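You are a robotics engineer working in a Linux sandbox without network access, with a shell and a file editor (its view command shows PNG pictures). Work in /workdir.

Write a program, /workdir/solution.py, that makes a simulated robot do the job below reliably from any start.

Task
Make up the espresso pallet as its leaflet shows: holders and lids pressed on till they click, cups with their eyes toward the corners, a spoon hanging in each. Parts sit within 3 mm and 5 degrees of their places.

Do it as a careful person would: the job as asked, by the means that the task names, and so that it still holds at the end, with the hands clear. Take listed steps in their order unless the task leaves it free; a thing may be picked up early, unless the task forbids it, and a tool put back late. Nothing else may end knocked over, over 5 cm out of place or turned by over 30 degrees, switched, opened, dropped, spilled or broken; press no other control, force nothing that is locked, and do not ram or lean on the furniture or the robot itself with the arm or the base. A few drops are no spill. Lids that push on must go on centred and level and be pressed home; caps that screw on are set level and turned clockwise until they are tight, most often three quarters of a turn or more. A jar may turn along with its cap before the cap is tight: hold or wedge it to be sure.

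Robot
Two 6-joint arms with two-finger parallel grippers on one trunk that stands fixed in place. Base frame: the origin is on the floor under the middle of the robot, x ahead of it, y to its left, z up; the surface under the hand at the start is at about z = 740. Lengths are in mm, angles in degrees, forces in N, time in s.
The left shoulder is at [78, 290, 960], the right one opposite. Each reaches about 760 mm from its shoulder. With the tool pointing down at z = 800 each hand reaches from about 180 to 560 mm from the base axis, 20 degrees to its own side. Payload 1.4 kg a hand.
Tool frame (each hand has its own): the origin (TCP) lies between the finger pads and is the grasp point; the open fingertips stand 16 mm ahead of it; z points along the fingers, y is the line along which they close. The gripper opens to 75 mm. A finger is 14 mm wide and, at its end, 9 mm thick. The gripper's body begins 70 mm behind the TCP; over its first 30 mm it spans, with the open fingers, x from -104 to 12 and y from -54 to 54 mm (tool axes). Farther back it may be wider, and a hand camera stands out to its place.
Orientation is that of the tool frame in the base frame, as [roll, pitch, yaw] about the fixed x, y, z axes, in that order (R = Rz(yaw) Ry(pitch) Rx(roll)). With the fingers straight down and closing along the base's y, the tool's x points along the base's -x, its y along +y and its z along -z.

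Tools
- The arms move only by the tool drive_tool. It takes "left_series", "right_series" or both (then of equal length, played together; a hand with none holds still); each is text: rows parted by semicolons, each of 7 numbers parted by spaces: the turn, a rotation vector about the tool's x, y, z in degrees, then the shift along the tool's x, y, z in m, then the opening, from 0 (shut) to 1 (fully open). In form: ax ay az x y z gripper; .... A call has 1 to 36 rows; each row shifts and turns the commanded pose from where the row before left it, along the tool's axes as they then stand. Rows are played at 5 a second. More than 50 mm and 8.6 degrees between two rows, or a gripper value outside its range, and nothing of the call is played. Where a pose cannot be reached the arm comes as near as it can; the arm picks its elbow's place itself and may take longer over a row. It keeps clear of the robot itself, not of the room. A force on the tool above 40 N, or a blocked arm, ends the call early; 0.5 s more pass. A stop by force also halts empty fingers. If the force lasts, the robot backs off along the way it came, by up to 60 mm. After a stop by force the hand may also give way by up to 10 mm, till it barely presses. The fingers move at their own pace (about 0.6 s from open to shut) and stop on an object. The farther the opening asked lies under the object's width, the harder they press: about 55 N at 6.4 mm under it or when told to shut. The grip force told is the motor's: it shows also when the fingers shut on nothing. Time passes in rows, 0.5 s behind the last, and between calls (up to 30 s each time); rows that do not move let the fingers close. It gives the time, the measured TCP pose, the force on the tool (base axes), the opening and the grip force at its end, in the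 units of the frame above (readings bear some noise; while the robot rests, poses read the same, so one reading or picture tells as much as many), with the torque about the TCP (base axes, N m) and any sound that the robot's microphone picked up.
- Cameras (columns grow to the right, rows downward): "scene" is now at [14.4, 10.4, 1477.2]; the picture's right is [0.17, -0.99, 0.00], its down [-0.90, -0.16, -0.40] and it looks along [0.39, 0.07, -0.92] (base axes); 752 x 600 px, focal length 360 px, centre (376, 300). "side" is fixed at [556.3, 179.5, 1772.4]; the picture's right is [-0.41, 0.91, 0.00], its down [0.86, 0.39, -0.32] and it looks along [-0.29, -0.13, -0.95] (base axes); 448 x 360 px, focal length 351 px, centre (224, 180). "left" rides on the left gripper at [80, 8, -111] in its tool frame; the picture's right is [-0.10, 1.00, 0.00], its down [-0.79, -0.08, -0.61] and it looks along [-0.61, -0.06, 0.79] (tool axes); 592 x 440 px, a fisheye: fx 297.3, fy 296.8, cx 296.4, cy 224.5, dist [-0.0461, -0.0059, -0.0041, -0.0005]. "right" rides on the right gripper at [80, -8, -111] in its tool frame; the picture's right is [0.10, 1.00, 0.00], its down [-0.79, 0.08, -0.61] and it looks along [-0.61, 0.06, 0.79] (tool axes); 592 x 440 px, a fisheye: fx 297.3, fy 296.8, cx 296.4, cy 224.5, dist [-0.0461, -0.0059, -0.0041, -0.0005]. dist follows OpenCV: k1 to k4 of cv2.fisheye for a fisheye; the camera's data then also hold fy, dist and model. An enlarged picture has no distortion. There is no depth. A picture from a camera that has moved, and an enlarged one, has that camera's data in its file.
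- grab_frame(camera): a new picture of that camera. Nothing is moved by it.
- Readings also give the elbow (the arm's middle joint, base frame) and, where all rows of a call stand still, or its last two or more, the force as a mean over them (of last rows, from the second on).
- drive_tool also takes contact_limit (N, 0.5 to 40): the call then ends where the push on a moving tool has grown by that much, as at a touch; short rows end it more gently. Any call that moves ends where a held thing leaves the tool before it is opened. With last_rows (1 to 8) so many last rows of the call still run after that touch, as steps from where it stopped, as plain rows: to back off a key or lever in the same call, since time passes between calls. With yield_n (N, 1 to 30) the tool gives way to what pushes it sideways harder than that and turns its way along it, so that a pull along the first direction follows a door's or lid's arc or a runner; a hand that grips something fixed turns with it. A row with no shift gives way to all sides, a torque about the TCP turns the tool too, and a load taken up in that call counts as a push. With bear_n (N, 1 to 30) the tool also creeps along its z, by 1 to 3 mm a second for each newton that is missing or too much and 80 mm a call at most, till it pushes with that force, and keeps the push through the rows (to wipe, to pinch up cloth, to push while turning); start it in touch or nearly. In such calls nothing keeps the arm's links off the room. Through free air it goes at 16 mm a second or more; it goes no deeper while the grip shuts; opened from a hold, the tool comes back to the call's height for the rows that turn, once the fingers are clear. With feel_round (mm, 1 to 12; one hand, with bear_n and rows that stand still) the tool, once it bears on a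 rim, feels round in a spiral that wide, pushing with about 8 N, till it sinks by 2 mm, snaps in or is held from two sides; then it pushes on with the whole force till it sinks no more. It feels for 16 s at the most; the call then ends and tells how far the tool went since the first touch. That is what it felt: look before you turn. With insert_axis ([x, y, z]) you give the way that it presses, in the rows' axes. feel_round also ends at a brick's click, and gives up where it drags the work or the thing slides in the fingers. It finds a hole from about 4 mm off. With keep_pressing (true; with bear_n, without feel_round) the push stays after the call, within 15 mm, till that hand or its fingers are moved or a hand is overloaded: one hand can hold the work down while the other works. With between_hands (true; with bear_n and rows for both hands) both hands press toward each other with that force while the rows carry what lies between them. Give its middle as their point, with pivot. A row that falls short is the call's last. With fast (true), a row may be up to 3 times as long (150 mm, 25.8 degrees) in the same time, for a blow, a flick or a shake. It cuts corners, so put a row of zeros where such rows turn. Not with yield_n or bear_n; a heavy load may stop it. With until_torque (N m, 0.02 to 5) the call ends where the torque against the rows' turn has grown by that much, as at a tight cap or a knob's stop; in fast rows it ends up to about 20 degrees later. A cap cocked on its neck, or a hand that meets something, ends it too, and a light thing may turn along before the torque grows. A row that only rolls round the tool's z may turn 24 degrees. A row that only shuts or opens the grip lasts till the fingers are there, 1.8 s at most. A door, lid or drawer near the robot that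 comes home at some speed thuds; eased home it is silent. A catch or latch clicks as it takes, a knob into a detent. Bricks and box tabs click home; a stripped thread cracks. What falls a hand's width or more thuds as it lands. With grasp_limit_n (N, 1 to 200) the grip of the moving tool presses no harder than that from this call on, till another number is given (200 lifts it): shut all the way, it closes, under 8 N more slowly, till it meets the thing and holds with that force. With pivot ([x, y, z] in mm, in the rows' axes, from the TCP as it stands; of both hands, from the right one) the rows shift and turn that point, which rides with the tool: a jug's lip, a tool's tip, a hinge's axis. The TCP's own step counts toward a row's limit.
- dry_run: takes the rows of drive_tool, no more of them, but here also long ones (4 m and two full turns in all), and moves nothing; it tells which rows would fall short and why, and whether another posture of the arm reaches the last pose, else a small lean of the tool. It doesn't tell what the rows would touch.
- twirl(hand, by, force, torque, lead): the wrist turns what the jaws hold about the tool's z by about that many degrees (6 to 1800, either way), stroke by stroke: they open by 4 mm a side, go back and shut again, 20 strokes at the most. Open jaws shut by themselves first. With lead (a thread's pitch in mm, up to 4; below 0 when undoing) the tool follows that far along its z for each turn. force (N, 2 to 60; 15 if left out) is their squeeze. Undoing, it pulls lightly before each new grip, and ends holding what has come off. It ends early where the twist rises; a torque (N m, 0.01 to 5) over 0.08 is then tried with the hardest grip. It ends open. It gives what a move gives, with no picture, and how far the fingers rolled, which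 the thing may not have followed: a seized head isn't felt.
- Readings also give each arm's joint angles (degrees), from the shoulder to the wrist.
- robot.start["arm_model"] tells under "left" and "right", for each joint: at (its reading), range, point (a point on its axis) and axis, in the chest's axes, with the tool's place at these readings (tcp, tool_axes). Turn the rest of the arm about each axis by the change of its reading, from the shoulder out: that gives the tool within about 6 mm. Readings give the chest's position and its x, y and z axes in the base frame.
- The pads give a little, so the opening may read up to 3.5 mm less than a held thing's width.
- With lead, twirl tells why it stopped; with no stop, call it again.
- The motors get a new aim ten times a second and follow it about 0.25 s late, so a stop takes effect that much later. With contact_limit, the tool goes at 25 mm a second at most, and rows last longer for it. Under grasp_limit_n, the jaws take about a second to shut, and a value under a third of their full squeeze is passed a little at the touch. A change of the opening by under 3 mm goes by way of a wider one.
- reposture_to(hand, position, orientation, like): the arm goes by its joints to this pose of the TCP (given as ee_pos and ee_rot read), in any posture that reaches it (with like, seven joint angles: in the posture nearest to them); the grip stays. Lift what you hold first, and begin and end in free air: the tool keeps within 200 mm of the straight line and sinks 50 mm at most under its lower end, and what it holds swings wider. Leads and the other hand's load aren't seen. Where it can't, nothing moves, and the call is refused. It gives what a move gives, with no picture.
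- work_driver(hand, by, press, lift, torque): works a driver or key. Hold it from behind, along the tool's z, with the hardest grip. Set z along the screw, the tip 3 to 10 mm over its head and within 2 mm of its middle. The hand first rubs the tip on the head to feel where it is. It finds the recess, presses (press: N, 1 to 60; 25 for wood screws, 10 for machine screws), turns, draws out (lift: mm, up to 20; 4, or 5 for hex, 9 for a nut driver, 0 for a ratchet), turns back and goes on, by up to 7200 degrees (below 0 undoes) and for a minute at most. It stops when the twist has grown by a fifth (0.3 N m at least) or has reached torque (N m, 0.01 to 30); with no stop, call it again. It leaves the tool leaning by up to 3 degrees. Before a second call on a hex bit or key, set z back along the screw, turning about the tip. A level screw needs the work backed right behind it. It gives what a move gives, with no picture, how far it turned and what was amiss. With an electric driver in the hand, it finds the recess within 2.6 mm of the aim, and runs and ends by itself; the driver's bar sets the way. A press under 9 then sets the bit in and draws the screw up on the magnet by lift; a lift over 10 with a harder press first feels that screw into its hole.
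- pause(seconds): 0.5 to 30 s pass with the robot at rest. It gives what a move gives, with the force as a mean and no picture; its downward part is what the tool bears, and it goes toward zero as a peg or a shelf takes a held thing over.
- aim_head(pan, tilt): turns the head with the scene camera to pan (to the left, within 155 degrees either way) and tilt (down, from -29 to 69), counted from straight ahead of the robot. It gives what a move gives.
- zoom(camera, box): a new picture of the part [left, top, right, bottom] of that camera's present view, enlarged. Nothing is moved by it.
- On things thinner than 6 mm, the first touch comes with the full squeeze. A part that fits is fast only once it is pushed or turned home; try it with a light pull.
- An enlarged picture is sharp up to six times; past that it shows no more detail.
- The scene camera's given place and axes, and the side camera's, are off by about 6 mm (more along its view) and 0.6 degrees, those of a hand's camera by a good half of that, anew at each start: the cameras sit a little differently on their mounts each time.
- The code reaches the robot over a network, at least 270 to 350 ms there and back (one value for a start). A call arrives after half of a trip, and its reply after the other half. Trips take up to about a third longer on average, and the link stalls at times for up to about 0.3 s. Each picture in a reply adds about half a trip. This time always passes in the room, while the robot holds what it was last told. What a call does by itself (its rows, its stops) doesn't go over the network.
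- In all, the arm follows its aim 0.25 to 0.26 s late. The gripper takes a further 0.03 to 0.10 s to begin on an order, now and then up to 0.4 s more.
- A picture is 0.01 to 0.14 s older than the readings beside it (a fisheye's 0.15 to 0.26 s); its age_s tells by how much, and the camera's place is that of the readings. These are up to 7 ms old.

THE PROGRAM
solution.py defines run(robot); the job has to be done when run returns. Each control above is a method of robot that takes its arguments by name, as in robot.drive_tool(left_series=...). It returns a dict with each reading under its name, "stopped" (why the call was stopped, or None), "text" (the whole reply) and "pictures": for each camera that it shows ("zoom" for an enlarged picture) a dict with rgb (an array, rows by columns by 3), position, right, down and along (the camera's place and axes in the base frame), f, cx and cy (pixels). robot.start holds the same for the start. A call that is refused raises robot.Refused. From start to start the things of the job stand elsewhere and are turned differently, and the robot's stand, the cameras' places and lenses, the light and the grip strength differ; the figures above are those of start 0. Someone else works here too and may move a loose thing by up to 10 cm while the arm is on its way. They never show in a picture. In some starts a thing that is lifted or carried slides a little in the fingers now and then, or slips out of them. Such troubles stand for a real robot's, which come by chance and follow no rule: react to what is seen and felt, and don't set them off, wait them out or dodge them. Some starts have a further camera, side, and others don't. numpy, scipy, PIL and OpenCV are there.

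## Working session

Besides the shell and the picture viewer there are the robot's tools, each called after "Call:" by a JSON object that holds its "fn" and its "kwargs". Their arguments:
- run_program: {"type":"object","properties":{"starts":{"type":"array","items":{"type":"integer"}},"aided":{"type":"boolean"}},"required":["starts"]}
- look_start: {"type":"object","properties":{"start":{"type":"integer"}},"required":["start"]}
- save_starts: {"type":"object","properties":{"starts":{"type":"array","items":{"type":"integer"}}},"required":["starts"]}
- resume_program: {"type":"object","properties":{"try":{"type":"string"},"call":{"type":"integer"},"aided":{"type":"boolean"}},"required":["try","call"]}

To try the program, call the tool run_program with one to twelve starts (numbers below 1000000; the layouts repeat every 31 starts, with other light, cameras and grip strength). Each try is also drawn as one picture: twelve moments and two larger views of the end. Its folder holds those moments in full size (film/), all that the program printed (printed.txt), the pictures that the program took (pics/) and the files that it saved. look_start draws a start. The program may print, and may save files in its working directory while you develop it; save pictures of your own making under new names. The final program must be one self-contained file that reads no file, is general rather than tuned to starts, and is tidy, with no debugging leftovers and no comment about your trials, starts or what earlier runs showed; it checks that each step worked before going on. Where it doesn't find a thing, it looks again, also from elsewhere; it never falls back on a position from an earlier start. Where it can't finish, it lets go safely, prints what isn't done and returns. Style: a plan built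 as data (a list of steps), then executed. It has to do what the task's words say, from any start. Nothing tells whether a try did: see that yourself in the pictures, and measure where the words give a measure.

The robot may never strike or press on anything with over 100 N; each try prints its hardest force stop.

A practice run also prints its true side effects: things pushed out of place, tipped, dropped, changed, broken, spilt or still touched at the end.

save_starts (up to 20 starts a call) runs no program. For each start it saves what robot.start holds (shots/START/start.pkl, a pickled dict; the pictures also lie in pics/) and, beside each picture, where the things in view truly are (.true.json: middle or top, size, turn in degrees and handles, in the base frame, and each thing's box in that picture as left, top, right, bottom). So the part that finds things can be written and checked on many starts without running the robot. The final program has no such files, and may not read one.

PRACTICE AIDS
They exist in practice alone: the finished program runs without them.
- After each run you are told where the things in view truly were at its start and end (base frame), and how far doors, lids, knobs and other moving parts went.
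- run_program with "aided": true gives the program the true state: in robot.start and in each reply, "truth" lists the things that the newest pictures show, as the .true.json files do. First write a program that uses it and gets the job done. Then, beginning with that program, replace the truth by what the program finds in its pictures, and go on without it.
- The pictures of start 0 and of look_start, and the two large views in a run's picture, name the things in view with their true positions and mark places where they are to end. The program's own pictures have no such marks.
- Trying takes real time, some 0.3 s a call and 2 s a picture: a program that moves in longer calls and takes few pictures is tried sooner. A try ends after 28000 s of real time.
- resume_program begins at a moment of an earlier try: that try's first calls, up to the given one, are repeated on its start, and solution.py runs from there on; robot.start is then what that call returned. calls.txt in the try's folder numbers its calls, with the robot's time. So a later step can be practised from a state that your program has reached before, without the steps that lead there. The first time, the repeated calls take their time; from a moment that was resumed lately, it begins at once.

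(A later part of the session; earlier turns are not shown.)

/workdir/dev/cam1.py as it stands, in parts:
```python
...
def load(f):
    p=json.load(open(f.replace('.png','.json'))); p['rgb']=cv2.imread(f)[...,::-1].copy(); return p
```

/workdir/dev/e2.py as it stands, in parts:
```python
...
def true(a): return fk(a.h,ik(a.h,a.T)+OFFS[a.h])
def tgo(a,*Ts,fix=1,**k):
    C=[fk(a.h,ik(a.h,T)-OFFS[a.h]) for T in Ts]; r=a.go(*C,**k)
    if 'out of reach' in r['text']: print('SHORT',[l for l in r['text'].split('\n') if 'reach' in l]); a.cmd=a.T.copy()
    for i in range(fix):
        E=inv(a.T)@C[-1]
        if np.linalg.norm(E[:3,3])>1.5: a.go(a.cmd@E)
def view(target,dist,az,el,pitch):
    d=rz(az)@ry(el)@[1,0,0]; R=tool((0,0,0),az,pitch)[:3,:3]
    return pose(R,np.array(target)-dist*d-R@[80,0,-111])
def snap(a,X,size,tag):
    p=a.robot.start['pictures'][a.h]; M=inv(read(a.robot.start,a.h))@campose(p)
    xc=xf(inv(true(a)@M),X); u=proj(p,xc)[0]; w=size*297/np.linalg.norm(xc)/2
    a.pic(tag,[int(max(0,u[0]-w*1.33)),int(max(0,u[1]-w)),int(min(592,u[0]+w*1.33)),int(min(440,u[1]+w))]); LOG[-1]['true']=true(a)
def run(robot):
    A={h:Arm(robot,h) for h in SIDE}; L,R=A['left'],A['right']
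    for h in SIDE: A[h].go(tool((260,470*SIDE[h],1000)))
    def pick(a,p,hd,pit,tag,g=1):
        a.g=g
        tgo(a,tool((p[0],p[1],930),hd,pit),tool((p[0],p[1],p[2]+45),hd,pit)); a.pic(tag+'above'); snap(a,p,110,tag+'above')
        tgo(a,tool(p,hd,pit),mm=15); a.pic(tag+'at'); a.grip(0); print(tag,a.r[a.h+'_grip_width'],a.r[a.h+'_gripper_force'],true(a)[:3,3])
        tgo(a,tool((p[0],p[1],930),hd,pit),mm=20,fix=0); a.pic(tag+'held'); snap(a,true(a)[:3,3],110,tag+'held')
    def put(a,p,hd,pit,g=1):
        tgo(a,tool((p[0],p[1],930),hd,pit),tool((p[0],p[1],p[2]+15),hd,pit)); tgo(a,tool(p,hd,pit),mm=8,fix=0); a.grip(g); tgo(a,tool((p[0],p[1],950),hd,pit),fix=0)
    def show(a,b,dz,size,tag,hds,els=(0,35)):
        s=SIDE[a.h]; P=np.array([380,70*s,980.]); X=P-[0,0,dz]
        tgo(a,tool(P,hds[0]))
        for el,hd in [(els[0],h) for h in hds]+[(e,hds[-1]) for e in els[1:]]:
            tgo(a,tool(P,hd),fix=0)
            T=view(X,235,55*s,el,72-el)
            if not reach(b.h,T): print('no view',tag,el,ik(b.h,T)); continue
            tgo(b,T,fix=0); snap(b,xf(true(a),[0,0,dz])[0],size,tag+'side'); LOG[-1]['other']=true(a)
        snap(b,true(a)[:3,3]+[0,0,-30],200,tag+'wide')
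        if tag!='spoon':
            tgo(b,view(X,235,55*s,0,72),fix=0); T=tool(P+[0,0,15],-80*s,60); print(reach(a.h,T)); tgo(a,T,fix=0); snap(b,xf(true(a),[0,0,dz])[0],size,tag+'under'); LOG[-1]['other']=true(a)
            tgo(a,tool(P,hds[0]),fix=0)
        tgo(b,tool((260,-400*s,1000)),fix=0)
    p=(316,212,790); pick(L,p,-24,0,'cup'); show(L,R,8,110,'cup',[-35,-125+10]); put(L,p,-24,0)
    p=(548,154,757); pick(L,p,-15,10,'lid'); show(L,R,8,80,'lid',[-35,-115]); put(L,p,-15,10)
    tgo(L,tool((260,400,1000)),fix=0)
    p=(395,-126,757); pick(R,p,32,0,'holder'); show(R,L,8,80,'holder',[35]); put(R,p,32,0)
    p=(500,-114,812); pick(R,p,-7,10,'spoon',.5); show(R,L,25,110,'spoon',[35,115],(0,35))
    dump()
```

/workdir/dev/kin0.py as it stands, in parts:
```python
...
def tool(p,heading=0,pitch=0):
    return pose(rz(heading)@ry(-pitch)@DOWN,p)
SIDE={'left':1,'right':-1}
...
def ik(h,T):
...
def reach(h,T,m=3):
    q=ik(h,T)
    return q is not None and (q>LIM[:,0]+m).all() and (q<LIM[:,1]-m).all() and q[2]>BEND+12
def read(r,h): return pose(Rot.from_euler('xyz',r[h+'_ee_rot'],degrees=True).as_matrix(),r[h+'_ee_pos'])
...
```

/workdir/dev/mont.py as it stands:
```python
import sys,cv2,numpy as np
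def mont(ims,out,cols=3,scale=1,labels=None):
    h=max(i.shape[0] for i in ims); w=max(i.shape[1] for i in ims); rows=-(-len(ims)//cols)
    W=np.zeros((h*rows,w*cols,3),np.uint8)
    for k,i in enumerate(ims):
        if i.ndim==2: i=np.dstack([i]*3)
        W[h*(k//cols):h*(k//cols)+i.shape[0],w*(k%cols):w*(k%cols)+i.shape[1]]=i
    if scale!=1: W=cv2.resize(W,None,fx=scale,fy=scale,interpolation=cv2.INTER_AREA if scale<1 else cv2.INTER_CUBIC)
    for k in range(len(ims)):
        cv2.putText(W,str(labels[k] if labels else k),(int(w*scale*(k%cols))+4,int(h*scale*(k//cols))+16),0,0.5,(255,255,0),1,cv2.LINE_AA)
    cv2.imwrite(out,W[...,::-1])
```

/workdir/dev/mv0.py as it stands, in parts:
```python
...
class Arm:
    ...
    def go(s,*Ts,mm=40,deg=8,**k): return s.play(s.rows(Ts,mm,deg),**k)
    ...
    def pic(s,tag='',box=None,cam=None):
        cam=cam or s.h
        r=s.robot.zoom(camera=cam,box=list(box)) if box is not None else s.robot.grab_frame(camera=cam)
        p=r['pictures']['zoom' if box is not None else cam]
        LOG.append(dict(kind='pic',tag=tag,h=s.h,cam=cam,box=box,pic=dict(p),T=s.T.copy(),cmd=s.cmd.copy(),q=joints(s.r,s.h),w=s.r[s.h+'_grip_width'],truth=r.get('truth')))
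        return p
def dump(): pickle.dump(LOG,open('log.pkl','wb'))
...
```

Call:
{"fn": "run_program", "kwargs": {"starts": [8]}}

```text
start 8: the program crashed; ended at 52 s after 35 calls; force stops 0; side effects: none; picture: runs/005_start8/film.png
truly, at the start (base frame, mm): pallet plate middle [403.0, 64.0, 756.0], turned -90.0 degrees; espresso cup middle [316.0, 212.0, 779.0], turned -24.0 degrees; mocha spoon middle [505.0, -76.0, 789.0], turned 173.0 degrees; espresso cup middle [294.0, 311.0, 779.0], turned 71.0 degrees; mocha spoon middle [500.0, -114.0, 789.0], turned 173.0 degrees; espresso cup middle [415.0, 207.0, 779.0], turned 170.0 degrees; mocha spoon middle [495.0, -152.0, 789.0], turned 173.0 degrees; espresso cup middle [378.0, 305.0, 779.0], turned -107.0 degrees; mocha spoon middle [490.0, -189.0, 789.0], turned 173.0 degrees; cup holder middle [303.0, -128.0, 752.0], turned -72.0 degrees; espresso lid middle [572.0, 303.0, 748.0], turned -40.0 degrees; cup holder middle [517.0, -304.0, 752.0], turned -5.0 degrees; espresso lid middle [548.0, 154.0, 748.0], turned 9.0 degrees; cup holder middle [395.0, -126.0, 752.0], turned -13.0 degrees; espresso lid middle [566.0, 55.0, 748.0], turned 136.0 degrees; cup holder middle [323.0, -267.0, 752.0], turned -166.0 degrees
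truly, at the end (base frame, mm): pallet plate middle [403.0, 64.0, 756.0], turned -90.0 degrees; espresso cup middle [312.0, 216.0, 779.0], turned -24.0 degrees; mocha spoon middle [505.0, -76.0, 789.0], turned 173.0 degrees; espresso cup middle [294.0, 311.0, 779.0], turned 71.0 degrees; mocha spoon middle [500.0, -114.0, 789.0], turned 173.0 degrees; espresso cup middle [415.0, 207.0, 779.0], turned 170.0 degrees; mocha spoon middle [495.0, -152.0, 789.0], turned 173.0 degrees; espresso cup middle [378.0, 305.0, 779.0], turned -107.0 degrees; mocha spoon middle [490.0, -189.0, 789.0], turned 173.0 degrees; cup holder middle [303.0, -128.0, 752.0], turned -72.0 degrees; espresso lid middle [572.0, 303.0, 748.0], turned -40.0 degrees; cup holder middle [517.0, -304.0, 752.0], turned -5.0 degrees; espresso lid middle [548.0, 154.0, 748.0], turned 9.0 degrees; cup holder middle [395.0, -126.0, 752.0], turned -13.0 degrees; espresso lid middle [566.0, 55.0, 748.0], turned 136.0 degrees; cup holder middle [323.0, -267.0, 752.0], turned -166.0 degrees
cup 49.0 54.5 [316.75438052 212.21191783 789.83366836]
SHORT ['left hand out of reach, approached as far as the arm can: row 5 (row 5: joint 4 at its end (1 is at the shoulder); short by 8.0 mm and 1.0 degrees)']
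SHORT ['right hand out of reach, approached as far as the arm can: row 2 (row 2: the arm would meet the other arm; short by 4.0 mm and 2.0 degrees)']
True
Traceback (most recent call last):
  File "solution.py", line 134, in run
    p=(548,154,757); pick(L,p,-15,10,'lid'); show(L,R,8,80,'lid',[-35,-115]); put(L,p,-15,10)
                     ~~~~^^^^^^^^^^^^^^^^^^
  File "solution.py", line 115, in pick
    tgo(a,tool((p[0],p[1],930),hd,pit),tool((p[0],p[1],p[2]+45),hd,pit)); a.pic(tag+'above'); snap(a,p,110,tag+'above')
    ~~~^^^^^^^^^^^^^^^^^^^^^^^^^^^^^^^^^^^^^^^^^^^^^^^^^^^^^^^^^^^^^^^^^
  File "solution.py", line 98, in tgo
    C=[fk(a.h,ik(a.h,T)-OFFS[a.h]) for T in Ts]; r=a.go(*C,**k)
              ~~~~~~~~~^~~~~~~~~~
TypeError: unsupported operand type(s) for -: 'NoneType' and 'float'
```

```bash
cd /workdir; python3 - <<'E'
import sys,pickle,glob; sys.path.insert(0,'dev')
from mont import *
L=pickle.load(open(sorted(glob.glob('runs/*/log.pkl'))[-1],'rb'))
P=[l for l in L if l['kind']=='pic']; print(len(P))
mont([l['pic']['rgb'] for l in P],'pics/m1.png',7,.48,[f"{i} {l['tag']}" for i,l in enumerate(P)])
print({k:v for k,v in P[1]['pic'].items() if k!='rgb'},P[1]['box'])
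print({k:v for k,v in P[0]['pic'].items() if k!='rgb'})
E
```

```text
48
{'position': array([479.2, 158.5, 972.8]), 'right': array([ 0.7702, -0.6371,  0.031 ]), 'down': array([-0.3841, -0.4244,  0.82  ]), 'along': array([-0.5093, -0.6434, -0.5715]), 'f': 297.3, 'cx': 296.4, 'cy': 224.5, 'fy': 296.8, 'dist': array([-0.0461, -0.0059, -0.0041, -0.0005]), 'model': 'fisheye', 'age_s': 0.201} None
{'position': array([430.9,  64.2, 980.9]), 'right': array([ 0.768 , -0.6402, -0.0184]), 'down': array([-0.5807, -0.7083,  0.4015]), 'along': array([-0.2701, -0.2976, -0.9157]), 'f': 297.3, 'cx': 296.4, 'cy': 224.5, 'fy': 296.8, 'dist': array([-0.0461, -0.0059, -0.0041, -0.0005]), 'model': 'fisheye', 'age_s': 0.198}
```

View /workdir/pics/m1.png

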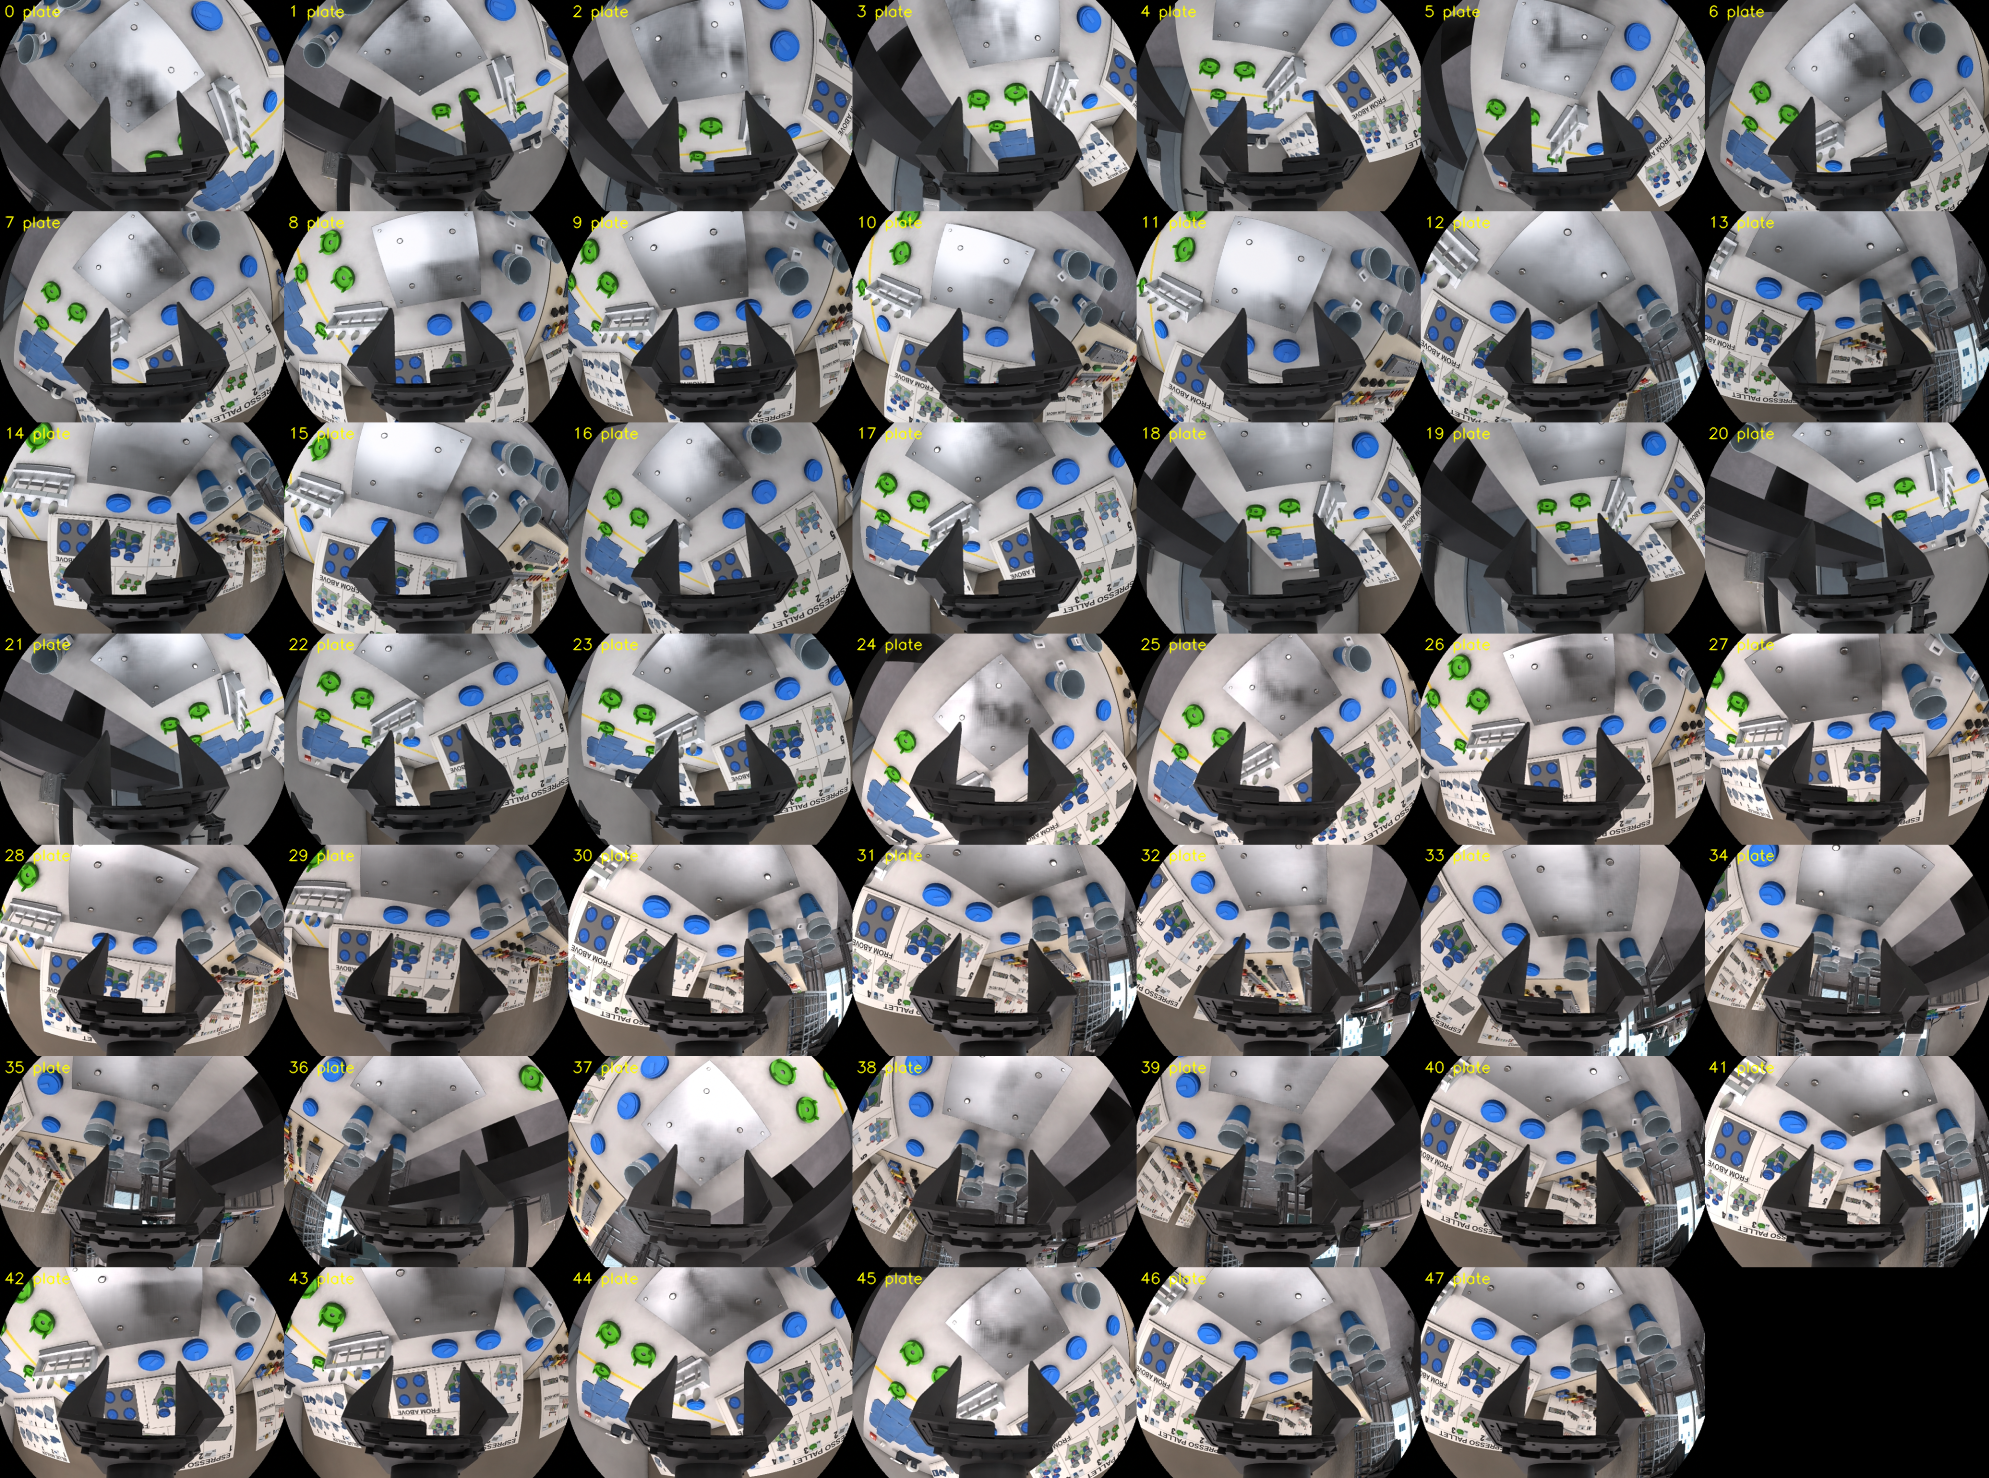

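```bash
cd /workdir/dev && python3 - <<'E'
s=open('e2.py').read()
s=s.replace("def run(robot):","def run(robot):\n    try: main(robot)\n    finally: dump()\ndef main(robot):").replace("930","885").replace("950","890")
s=s.replace("    p=(316,212,790); pick(L,p,-24,0,'cup'); show(L,R,8,110,'cup',[-35,-125+10]); put(L,p,-24,0)\n","")
s=s.replace("-15,10,'lid'","-15,18,'lid'").replace("put(L,p,-15,10)","put(L,p,-15,18)").replace("-7,10,'spoon'","-7,14,'spoon'").replace("235,55","250,55")
s=s.replace("tgo(a,tool(P,hds[0]))","tgo(a,tool(P,hds[0],pit))").replace("tool(P,hd)","tool(P,hd,pit)").replace("els=(0,35)","els=(0,35),pit=0").replace("[-35,-115])","[-35,-115],pit=18)").replace("(0,35))\n","(0,35),pit=14)\n").replace("980.","960.")
open('e2.py','w').write(s)
E
cat kin0.py cam1.py mv0.py e2.py > ../solution.py; cd ..; python3 - <<'E'
import sys,pickle,glob; sys.path.insert(0,'dev')
from mont import *
from cam0 import *
fs=sorted(glob.glob('runs/005_start8/pics/*.png'))[4:]
P=[load(f) for f in fs]
mont([p['rgb'] for p in P],'pics/m1.png',4,.8,[f[-13:] for f in fs])
for p in P[:2]: print({k:v for k,v in p.items() if k!='rgb'},p['rgb'].shape)
E
```

```text
{'position': [244.2, 248.7, 946.0], 'right': [0.4825, 0.8759, 0.004], 'down': [0.6899, -0.3828, 0.6145], 'along': [0.5398, -0.2937, -0.7889], 'f': 297.3, 'cx': 296.4, 'cy': 224.5, 'fy': 296.8, 'dist': [-0.0461, -0.0059, -0.0041, -0.0005], 'model': 'fisheye', 'age_s': 0.206} (440, 592, 3)
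{'position': [244.2, 248.7, 946.0], 'right': [0.4824, 0.8759, 0.004], 'down': [0.6899, -0.3828, 0.6145], 'along': [0.5397, -0.2937, -0.7889], 'f': 587.7, 'cx': 294.1, 'cy': 418.2, 'age_s': 0.183} (592, 592, 3)
```

View /workdir/pics/m1.png

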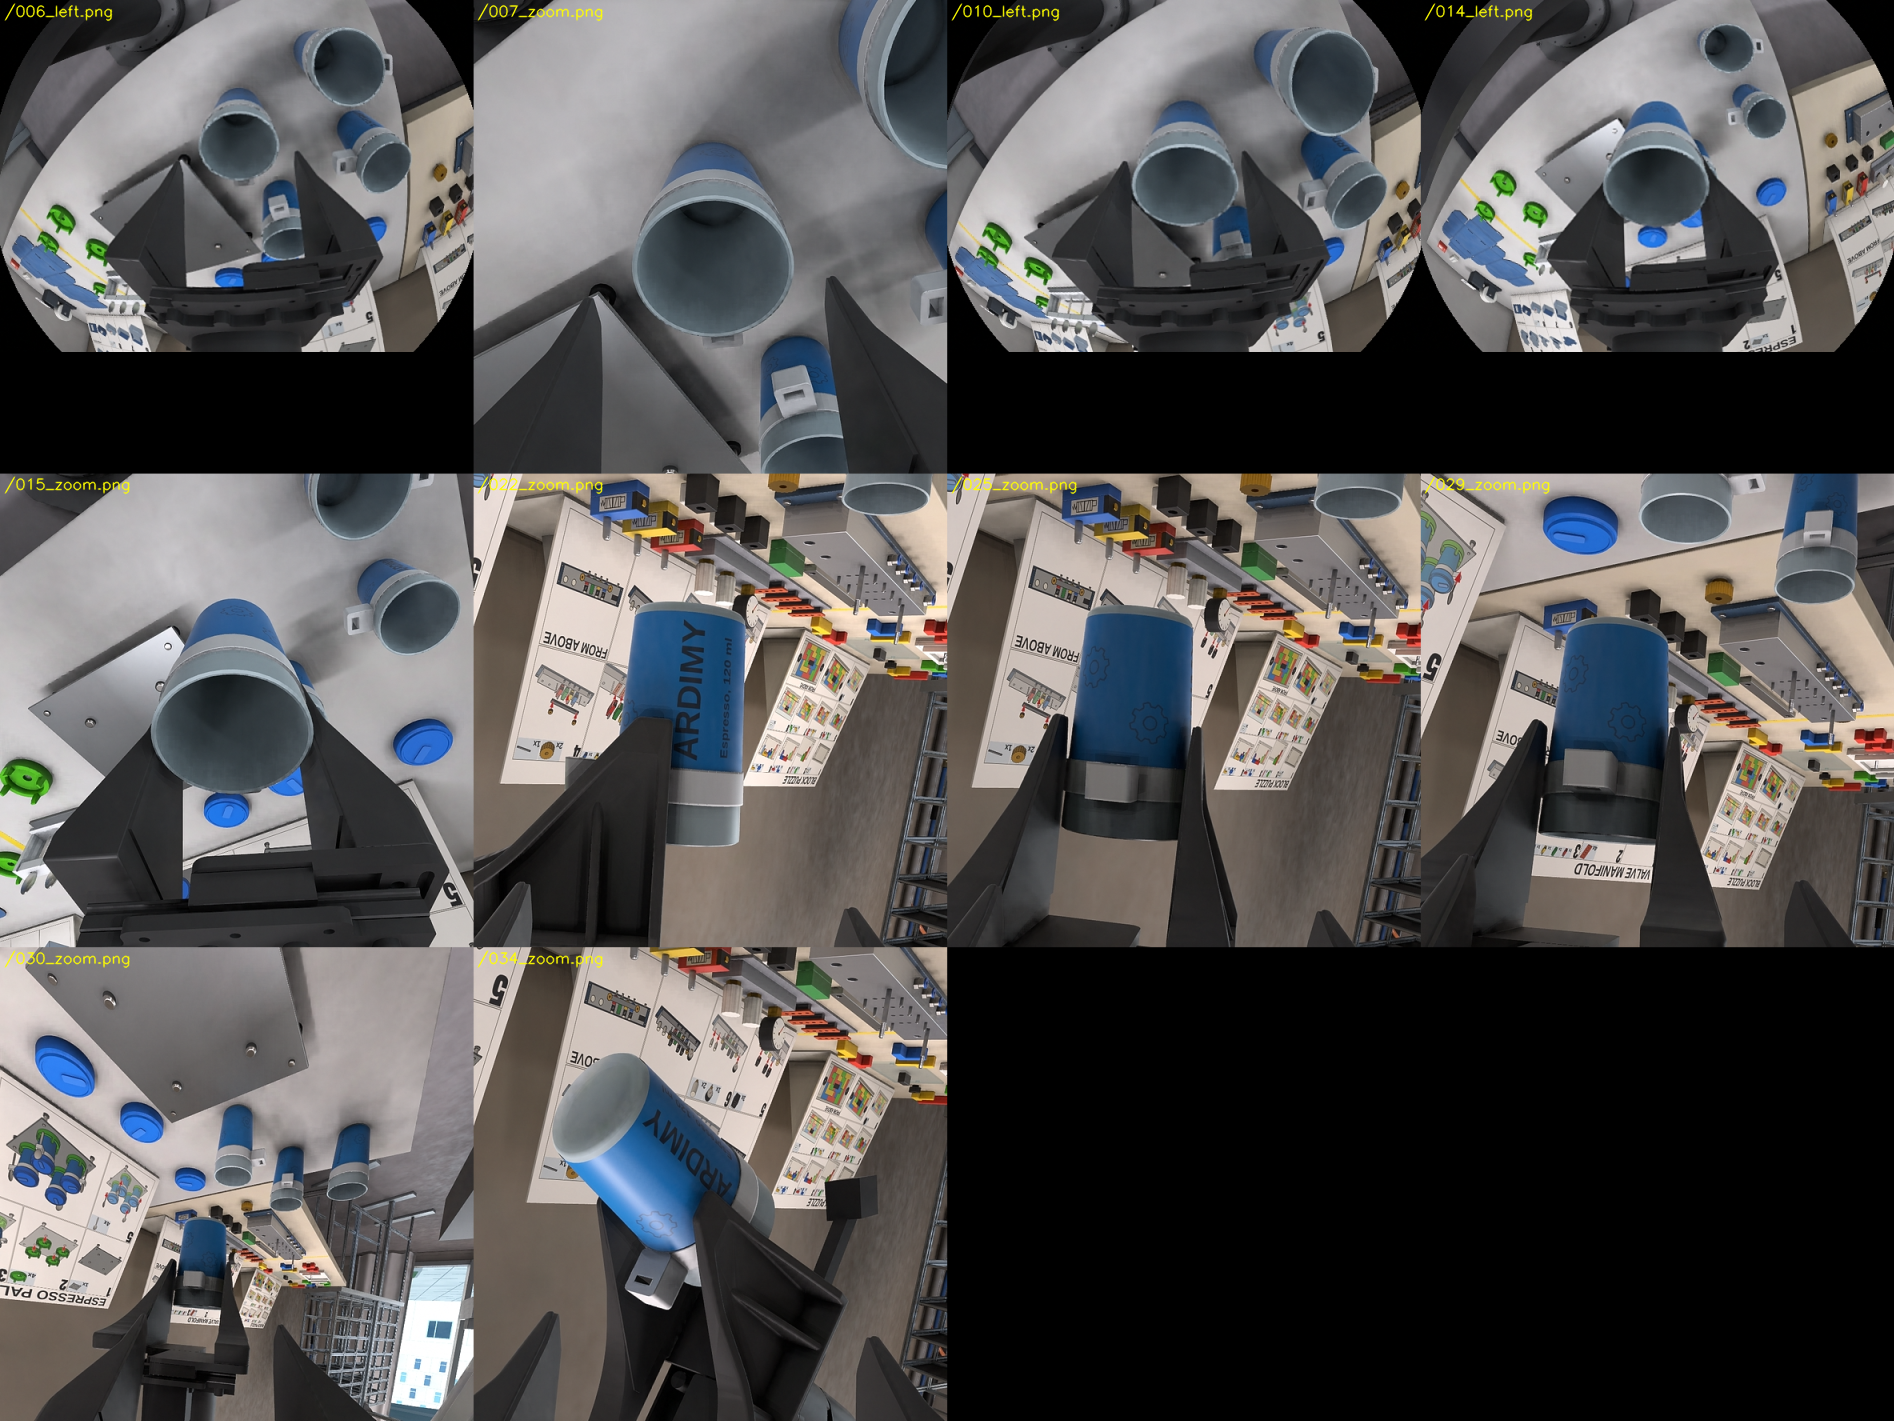

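Call:
{"fn": "run_program", "kwargs": {"starts": [8]}}

```text
start 8: the program ran to its end; ended at 131 s after 90 calls; force stops 1, the hardest at 40 N; side effects: none; picture: runs/006_start8/film.png
truly, at the start (base frame, mm): pallet plate middle [403.0, 64.0, 756.0], turned -90.0 degrees; espresso cup middle [316.0, 212.0, 779.0], turned -24.0 degrees; mocha spoon middle [505.0, -76.0, 789.0], turned 173.0 degrees; espresso cup middle [294.0, 311.0, 779.0], turned 71.0 degrees; mocha spoon middle [500.0, -114.0, 789.0], turned 173.0 degrees; espresso cup middle [415.0, 207.0, 779.0], turned 170.0 degrees; mocha spoon middle [495.0, -152.0, 789.0], turned 173.0 degrees; espresso cup middle [378.0, 305.0, 779.0], turned -107.0 degrees; mocha spoon middle [490.0, -189.0, 789.0], turned 173.0 degrees; cup holder middle [303.0, -128.0, 752.0], turned -72.0 degrees; espresso lid middle [572.0, 303.0, 748.0], turned -40.0 degrees; cup holder middle [517.0, -304.0, 752.0], turned -5.0 degrees; espresso lid middle [548.0, 154.0, 748.0], turned 9.0 degrees; cup holder middle [395.0, -126.0, 752.0], turned -13.0 degrees; espresso lid middle [566.0, 55.0, 748.0], turned 136.0 degrees; cup holder middle [323.0, -267.0, 752.0], turned -166.0 degrees
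truly, at the end (base frame, mm): pallet plate middle [403.0, 64.0, 756.0], turned -90.0 degrees; espresso cup middle [316.0, 212.0, 779.0], turned -24.0 degrees; mocha spoon middle [505.0, -77.0, 789.0], turned 173.0 degrees; espresso cup middle [294.0, 311.0, 779.0], turned 71.0 degrees; mocha spoon middle [501.0, -113.0, 789.0], turned 175.0 degrees; espresso cup middle [415.0, 207.0, 779.0], turned 170.0 degrees; mocha spoon middle [496.0, -151.0, 789.0], turned 175.0 degrees; espresso cup middle [378.0, 305.0, 779.0], turned -107.0 degrees; mocha spoon middle [491.0, -190.0, 789.0], turned 173.0 degrees; cup holder middle [303.0, -128.0, 752.0], turned -72.0 degrees; espresso lid middle [572.0, 303.0, 748.0], turned -40.0 degrees; cup holder middle [517.0, -304.0, 752.0], turned -5.0 degrees; espresso lid middle [547.0, 154.0, 748.0], turned 9.0 degrees; cup holder middle [438.0, -142.0, 752.0], turned -27.0 degrees; espresso lid middle [566.0, 55.0, 748.0], turned 136.0 degrees; cup holder middle [323.0, -267.0, 752.0], turned -166.0 degrees
lid 57.2 55.0 [548.86499371 153.97958057 756.04923092]
True
holder 0.1 41.9 [ 395.3381998  -127.24910356  755.66080333]
SHORT ['left hand out of reach, approached as far as the arm can: row 5 (row 5: the arm would meet the other arm; short by 8.0 mm and 4.0 degrees)']
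True
STOP stopped in row 1 (right hand): the force on the tool passed its limit at 40 N (the readings are from after the stop); the commanded pose is now the measured one
spoon 21.3 0.0 [ 501.24176916 -115.42679499  810.27105371]
SHORT ['left hand out of reach, approached as far as the arm can: row 5 (row 5: the arm would meet the other arm; short by 10.0 mm and 5.0 degrees)']
```

```bash
cd /workdir; python3 - <<'E'
import sys,pickle,glob; sys.path.insert(0,'dev')
from mont import *
L=pickle.load(open('runs/006_start8/log.pkl','rb'))
P=[l for l in L if l['kind']=='pic']; print(len(P),[f"{i} {l['tag']}" for i,l in enumerate(P)])
k=[2,4,5,6,9,11,12,14,20,21,22,24]
mont([P[i]['pic']['rgb'] for i in k],'pics/m1.png',4,.8,[f"{i} {P[i]['tag']}" for i in k])
E
```

```text
28 ['0 lidabove', '1 lidabove', '2 lidat', '3 lidheld', '4 lidheld', '5 lidside', '6 lidside', '7 lidside', '8 lidwide', '9 lidunder', '10 holderabove', '11 holderabove', '12 holderat', '13 holderheld', '14 holderheld', '15 holderside', '16 holderside', '17 holderwide', '18 holderunder', '19 spoonabove', '20 spoonabove', '21 spoonat', '22 spoonheld', '23 spoonheld', '24 spoonside', '25 spoonside', '26 spoonside', '27 spoonwide']
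```

View /workdir/pics/m1.png

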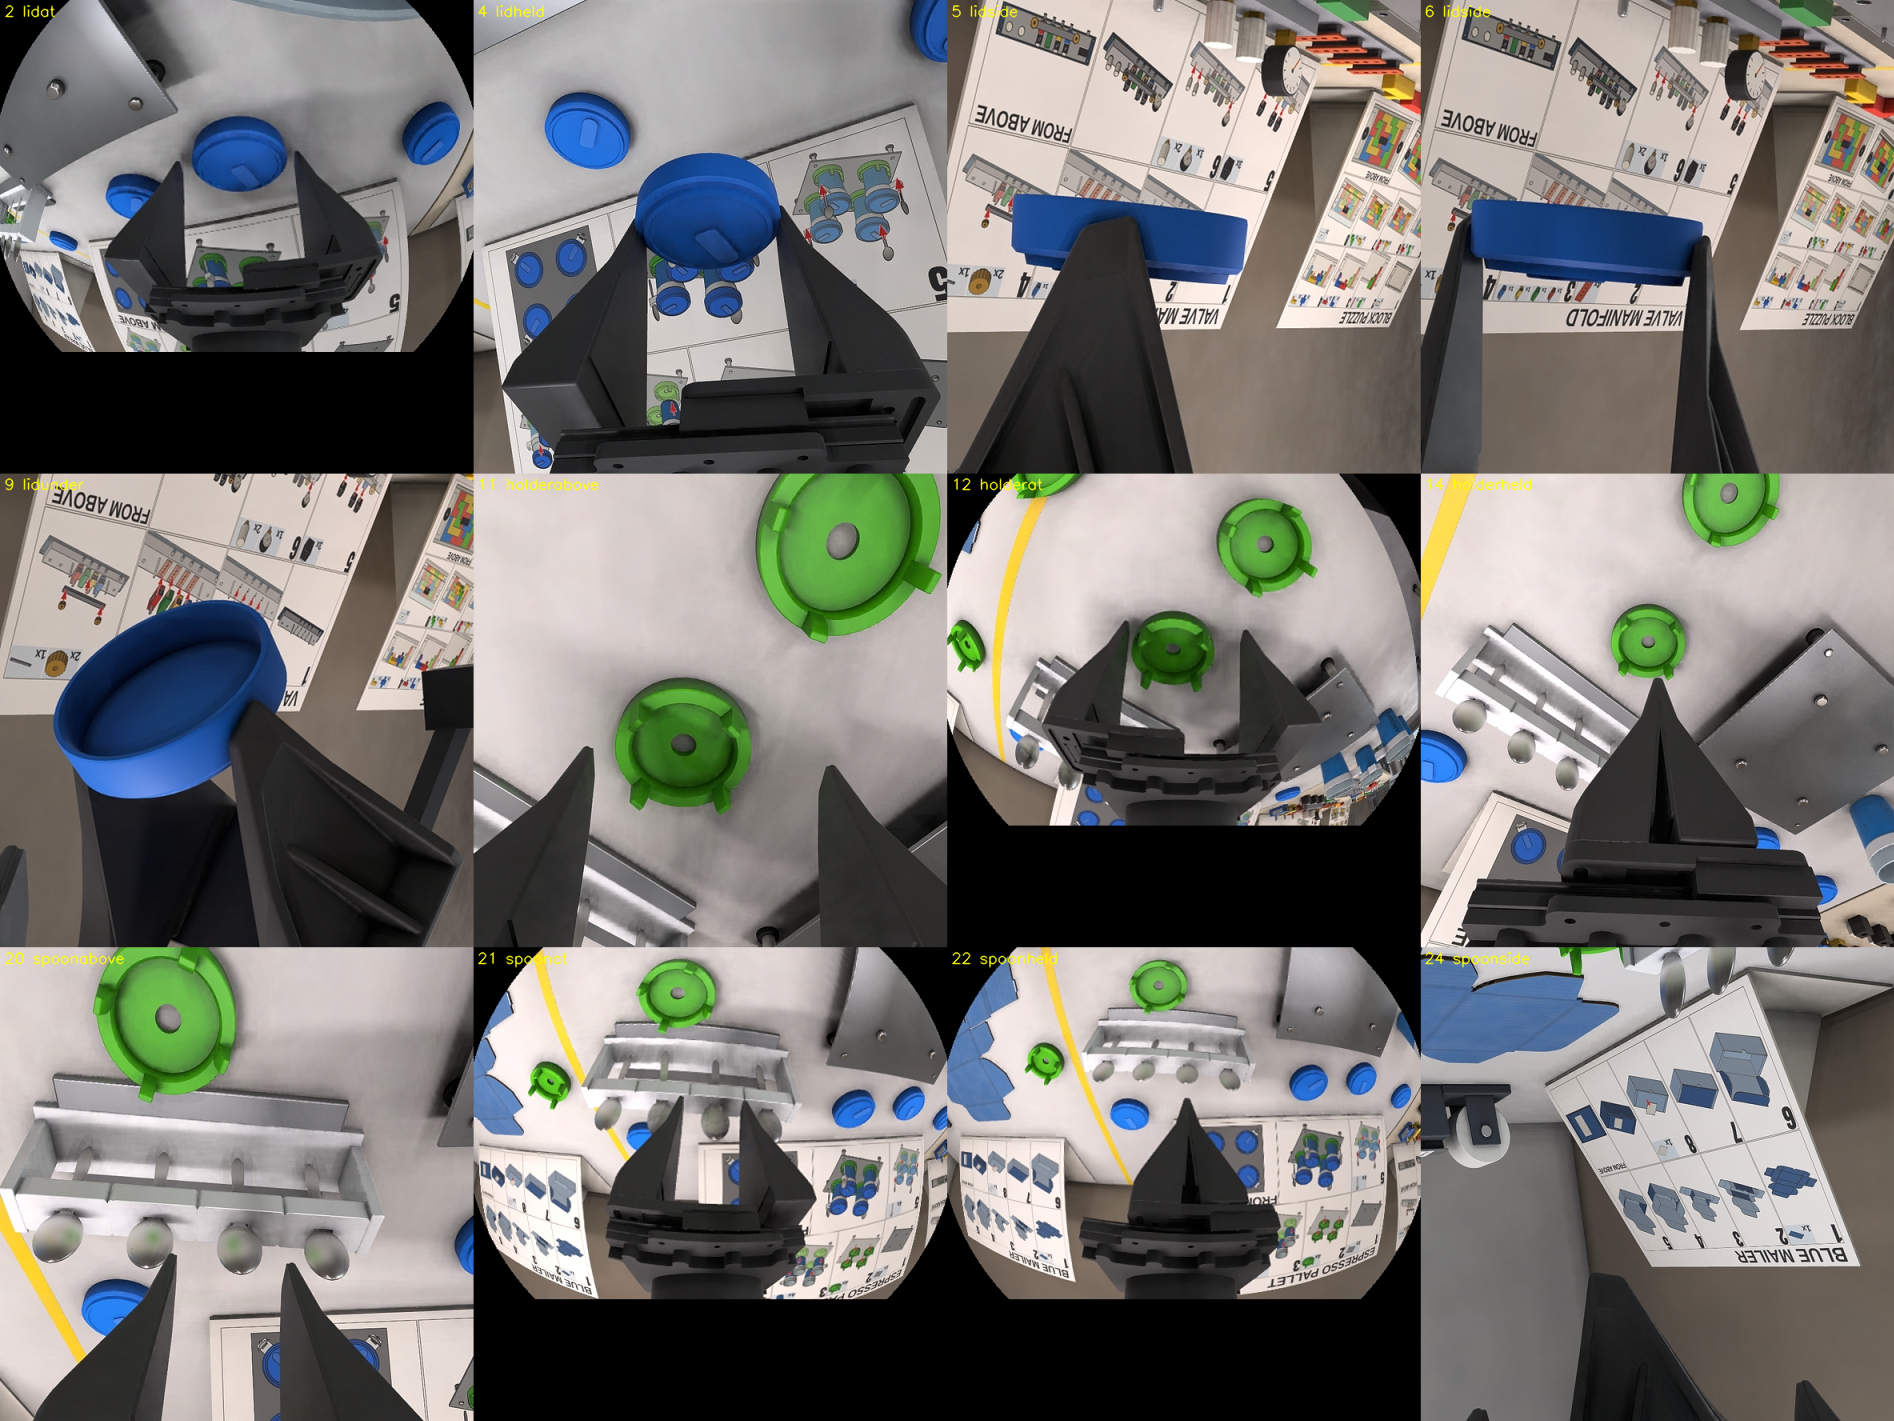

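```bash
cd /workdir/dev && sed -n '1,/^def run/p' e2.py | head -n -1 > e_common.py && cat > e3.py <<'E'
def run(robot):
    try: main(robot)
    finally: dump()
def main(robot):
    A={h:Arm(robot,h) for h in SIDE}; L,R=A['left'],A['right']
    for h in SIDE: A[h].go(tool((260,470*SIDE[h],1000)))
    def see(a,X,size,az,el,tag,dist=215,off=20):
        T=view(X,dist,az,el,52.4+off-el)
        if not reach(a.h,T): print('no',tag,el,ik(a.h,T)); return
        U=T.copy(); U[2,3]=max(T[2,3],900); V=true(a); V[2,3]=max(V[2,3],900)
        tgo(a,*[W for W in (V,U) if reach(a.h,W)],T,fix=0); snap(a,X,size,f'{tag} {el}')
    H=(517,-304,750)
    see(R,(395,-126,750),75,27,89,'holder',off=28); see(R,H,75,0,45,'holder'); see(R,H,75,0,15,'holder')
    S=(497,-133,790)
    see(R,S,200,-7,10,'rack',260); snap(R,(500,-114,790),100,'spoon 10'); see(R,S,200,-7,45,'rack',240); snap(R,(500,-114,810),55,'spoon 45')
    see(R,S,200,70,80,'rack',240,28); snap(R,(500,-114,810),55,'spoon 80')
    see(R,(415,207,785),110,75,12,'cup',235); snap(R,(380,213,800),45,'eye')
    see(R,(446,107,765),40,55,14,'stud',215);  snap(R,(403,64,755),230,'plate')
    tgo(R,tool((300,-100,950),30,20),tool((260,-400,1000)),fix=0)
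    see(L,(294,315,800),100,0,89,'cup',200,28); snap(L,(305,345,805),45,'eye')
    see(L,(378,305,800),100,0,55,'cup',215)
    see(L,(548,154,750),80,-15,65,'lid',215,25)
    see(L,(505,-76,795),110,-85,25,'spoon',225)
    see(L,(403,64,763),260,-35,80,'plate',260,25); snap(L,(446,21,765),45,'stud')
    see(L,(760,0,850),330,-20,25,'leaflet',330); 
    tgo(L,tool((260,470,1000)),fix=0)
    r=robot.aim_head(pan=0,tilt=45); L.pic('scene',cam='scene')
E
cat kin0.py cam1.py mv0.py e_common.py e3.py > ../solution.py
```

```text
(no output)
```

Call:
{"fn": "run_program", "kwargs": {"starts": [8]}}

```text
start 8: the program ran to its end; ended at 53 s after 35 calls; force stops 0; side effects: none; picture: runs/007_start8/film.png
truly, at the start (base frame, mm): pallet plate middle [403.0, 64.0, 756.0], turned -90.0 degrees; espresso cup middle [316.0, 212.0, 779.0], turned -24.0 degrees; mocha spoon middle [505.0, -76.0, 789.0], turned 173.0 degrees; espresso cup middle [294.0, 311.0, 779.0], turned 71.0 degrees; mocha spoon middle [500.0, -114.0, 789.0], turned 173.0 degrees; espresso cup middle [415.0, 207.0, 779.0], turned 170.0 degrees; mocha spoon middle [495.0, -152.0, 789.0], turned 173.0 degrees; espresso cup middle [378.0, 305.0, 779.0], turned -107.0 degrees; mocha spoon middle [490.0, -189.0, 789.0], turned 173.0 degrees; cup holder middle [303.0, -128.0, 752.0], turned -72.0 degrees; espresso lid middle [572.0, 303.0, 748.0], turned -40.0 degrees; cup holder middle [517.0, -304.0, 752.0], turned -5.0 degrees; espresso lid middle [548.0, 154.0, 748.0], turned 9.0 degrees; cup holder middle [395.0, -126.0, 752.0], turned -13.0 degrees; espresso lid middle [566.0, 55.0, 748.0], turned 136.0 degrees; cup holder middle [323.0, -267.0, 752.0], turned -166.0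 degrees
truly, at the end (base frame, mm): pallet plate middle [403.0, 64.0, 756.0], turned -90.0 degrees; espresso cup middle [316.0, 212.0, 779.0], turned -24.0 degrees; mocha spoon middle [505.0, -76.0, 789.0], turned 173.0 degrees; espresso cup middle [294.0, 311.0, 779.0], turned 71.0 degrees; mocha spoon middle [500.0, -114.0, 789.0], turned 173.0 degrees; espresso cup middle [415.0, 207.0, 779.0], turned 170.0 degrees; mocha spoon middle [495.0, -152.0, 789.0], turned 173.0 degrees; espresso cup middle [378.0, 305.0, 779.0], turned -107.0 degrees; mocha spoon middle [490.0, -189.0, 789.0], turned 173.0 degrees; cup holder middle [303.0, -128.0, 752.0], turned -72.0 degrees; espresso lid middle [572.0, 303.0, 748.0], turned -40.0 degrees; cup holder middle [517.0, -304.0, 752.0], turned -5.0 degrees; espresso lid middle [548.0, 154.0, 748.0], turned 9.0 degrees; cup holder middle [395.0, -126.0, 752.0], turned -13.0 degrees; espresso lid middle [566.0, 55.0, 748.0], turned 136.0 degrees; cup holder middle [323.0, -267.0, 752.0], turned -166.0 degrees
no holder 89 [27.33463459 67.55093544 33.15710846 87.89181162 89.94996058  0.33087217]
no rack 80 None
no plate 80 [34.60670796 64.77134791 22.86316215 94.96542877 90.01784076 -0.39288719]
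```

```bash
cd /workdir; python3 - <<'E'
import sys,pickle,glob; sys.path.insert(0,'dev')
from mont import *
L=pickle.load(open('runs/007_start8/log.pkl','rb'))
P=[l for l in L if l['kind']=='pic']; print(len(P),[f"{i} {l['tag']}" for i,l in enumerate(P)])
for j,k in enumerate((range(0,9),range(9,min(21,len(P))))):
  mont([P[i]['pic']['rgb'][::-1,::-1][:592,:592] for i in k],f'pics/m{j+1}.png',3+j,1 if j==0 else .8,[f"{i} {P[i]['tag']}" for i in k])
E
```

```text
19 ['0 holder 45', '1 holder 15', '2 rack 10', '3 spoon 10', '4 rack 45', '5 spoon 45', '6 spoon 80', '7 cup 12', '8 eye', '9 stud 14', '10 plate', '11 cup 89', '12 eye', '13 cup 55', '14 lid 65', '15 spoon 25', '16 stud', '17 leaflet 25', '18 scene']
```

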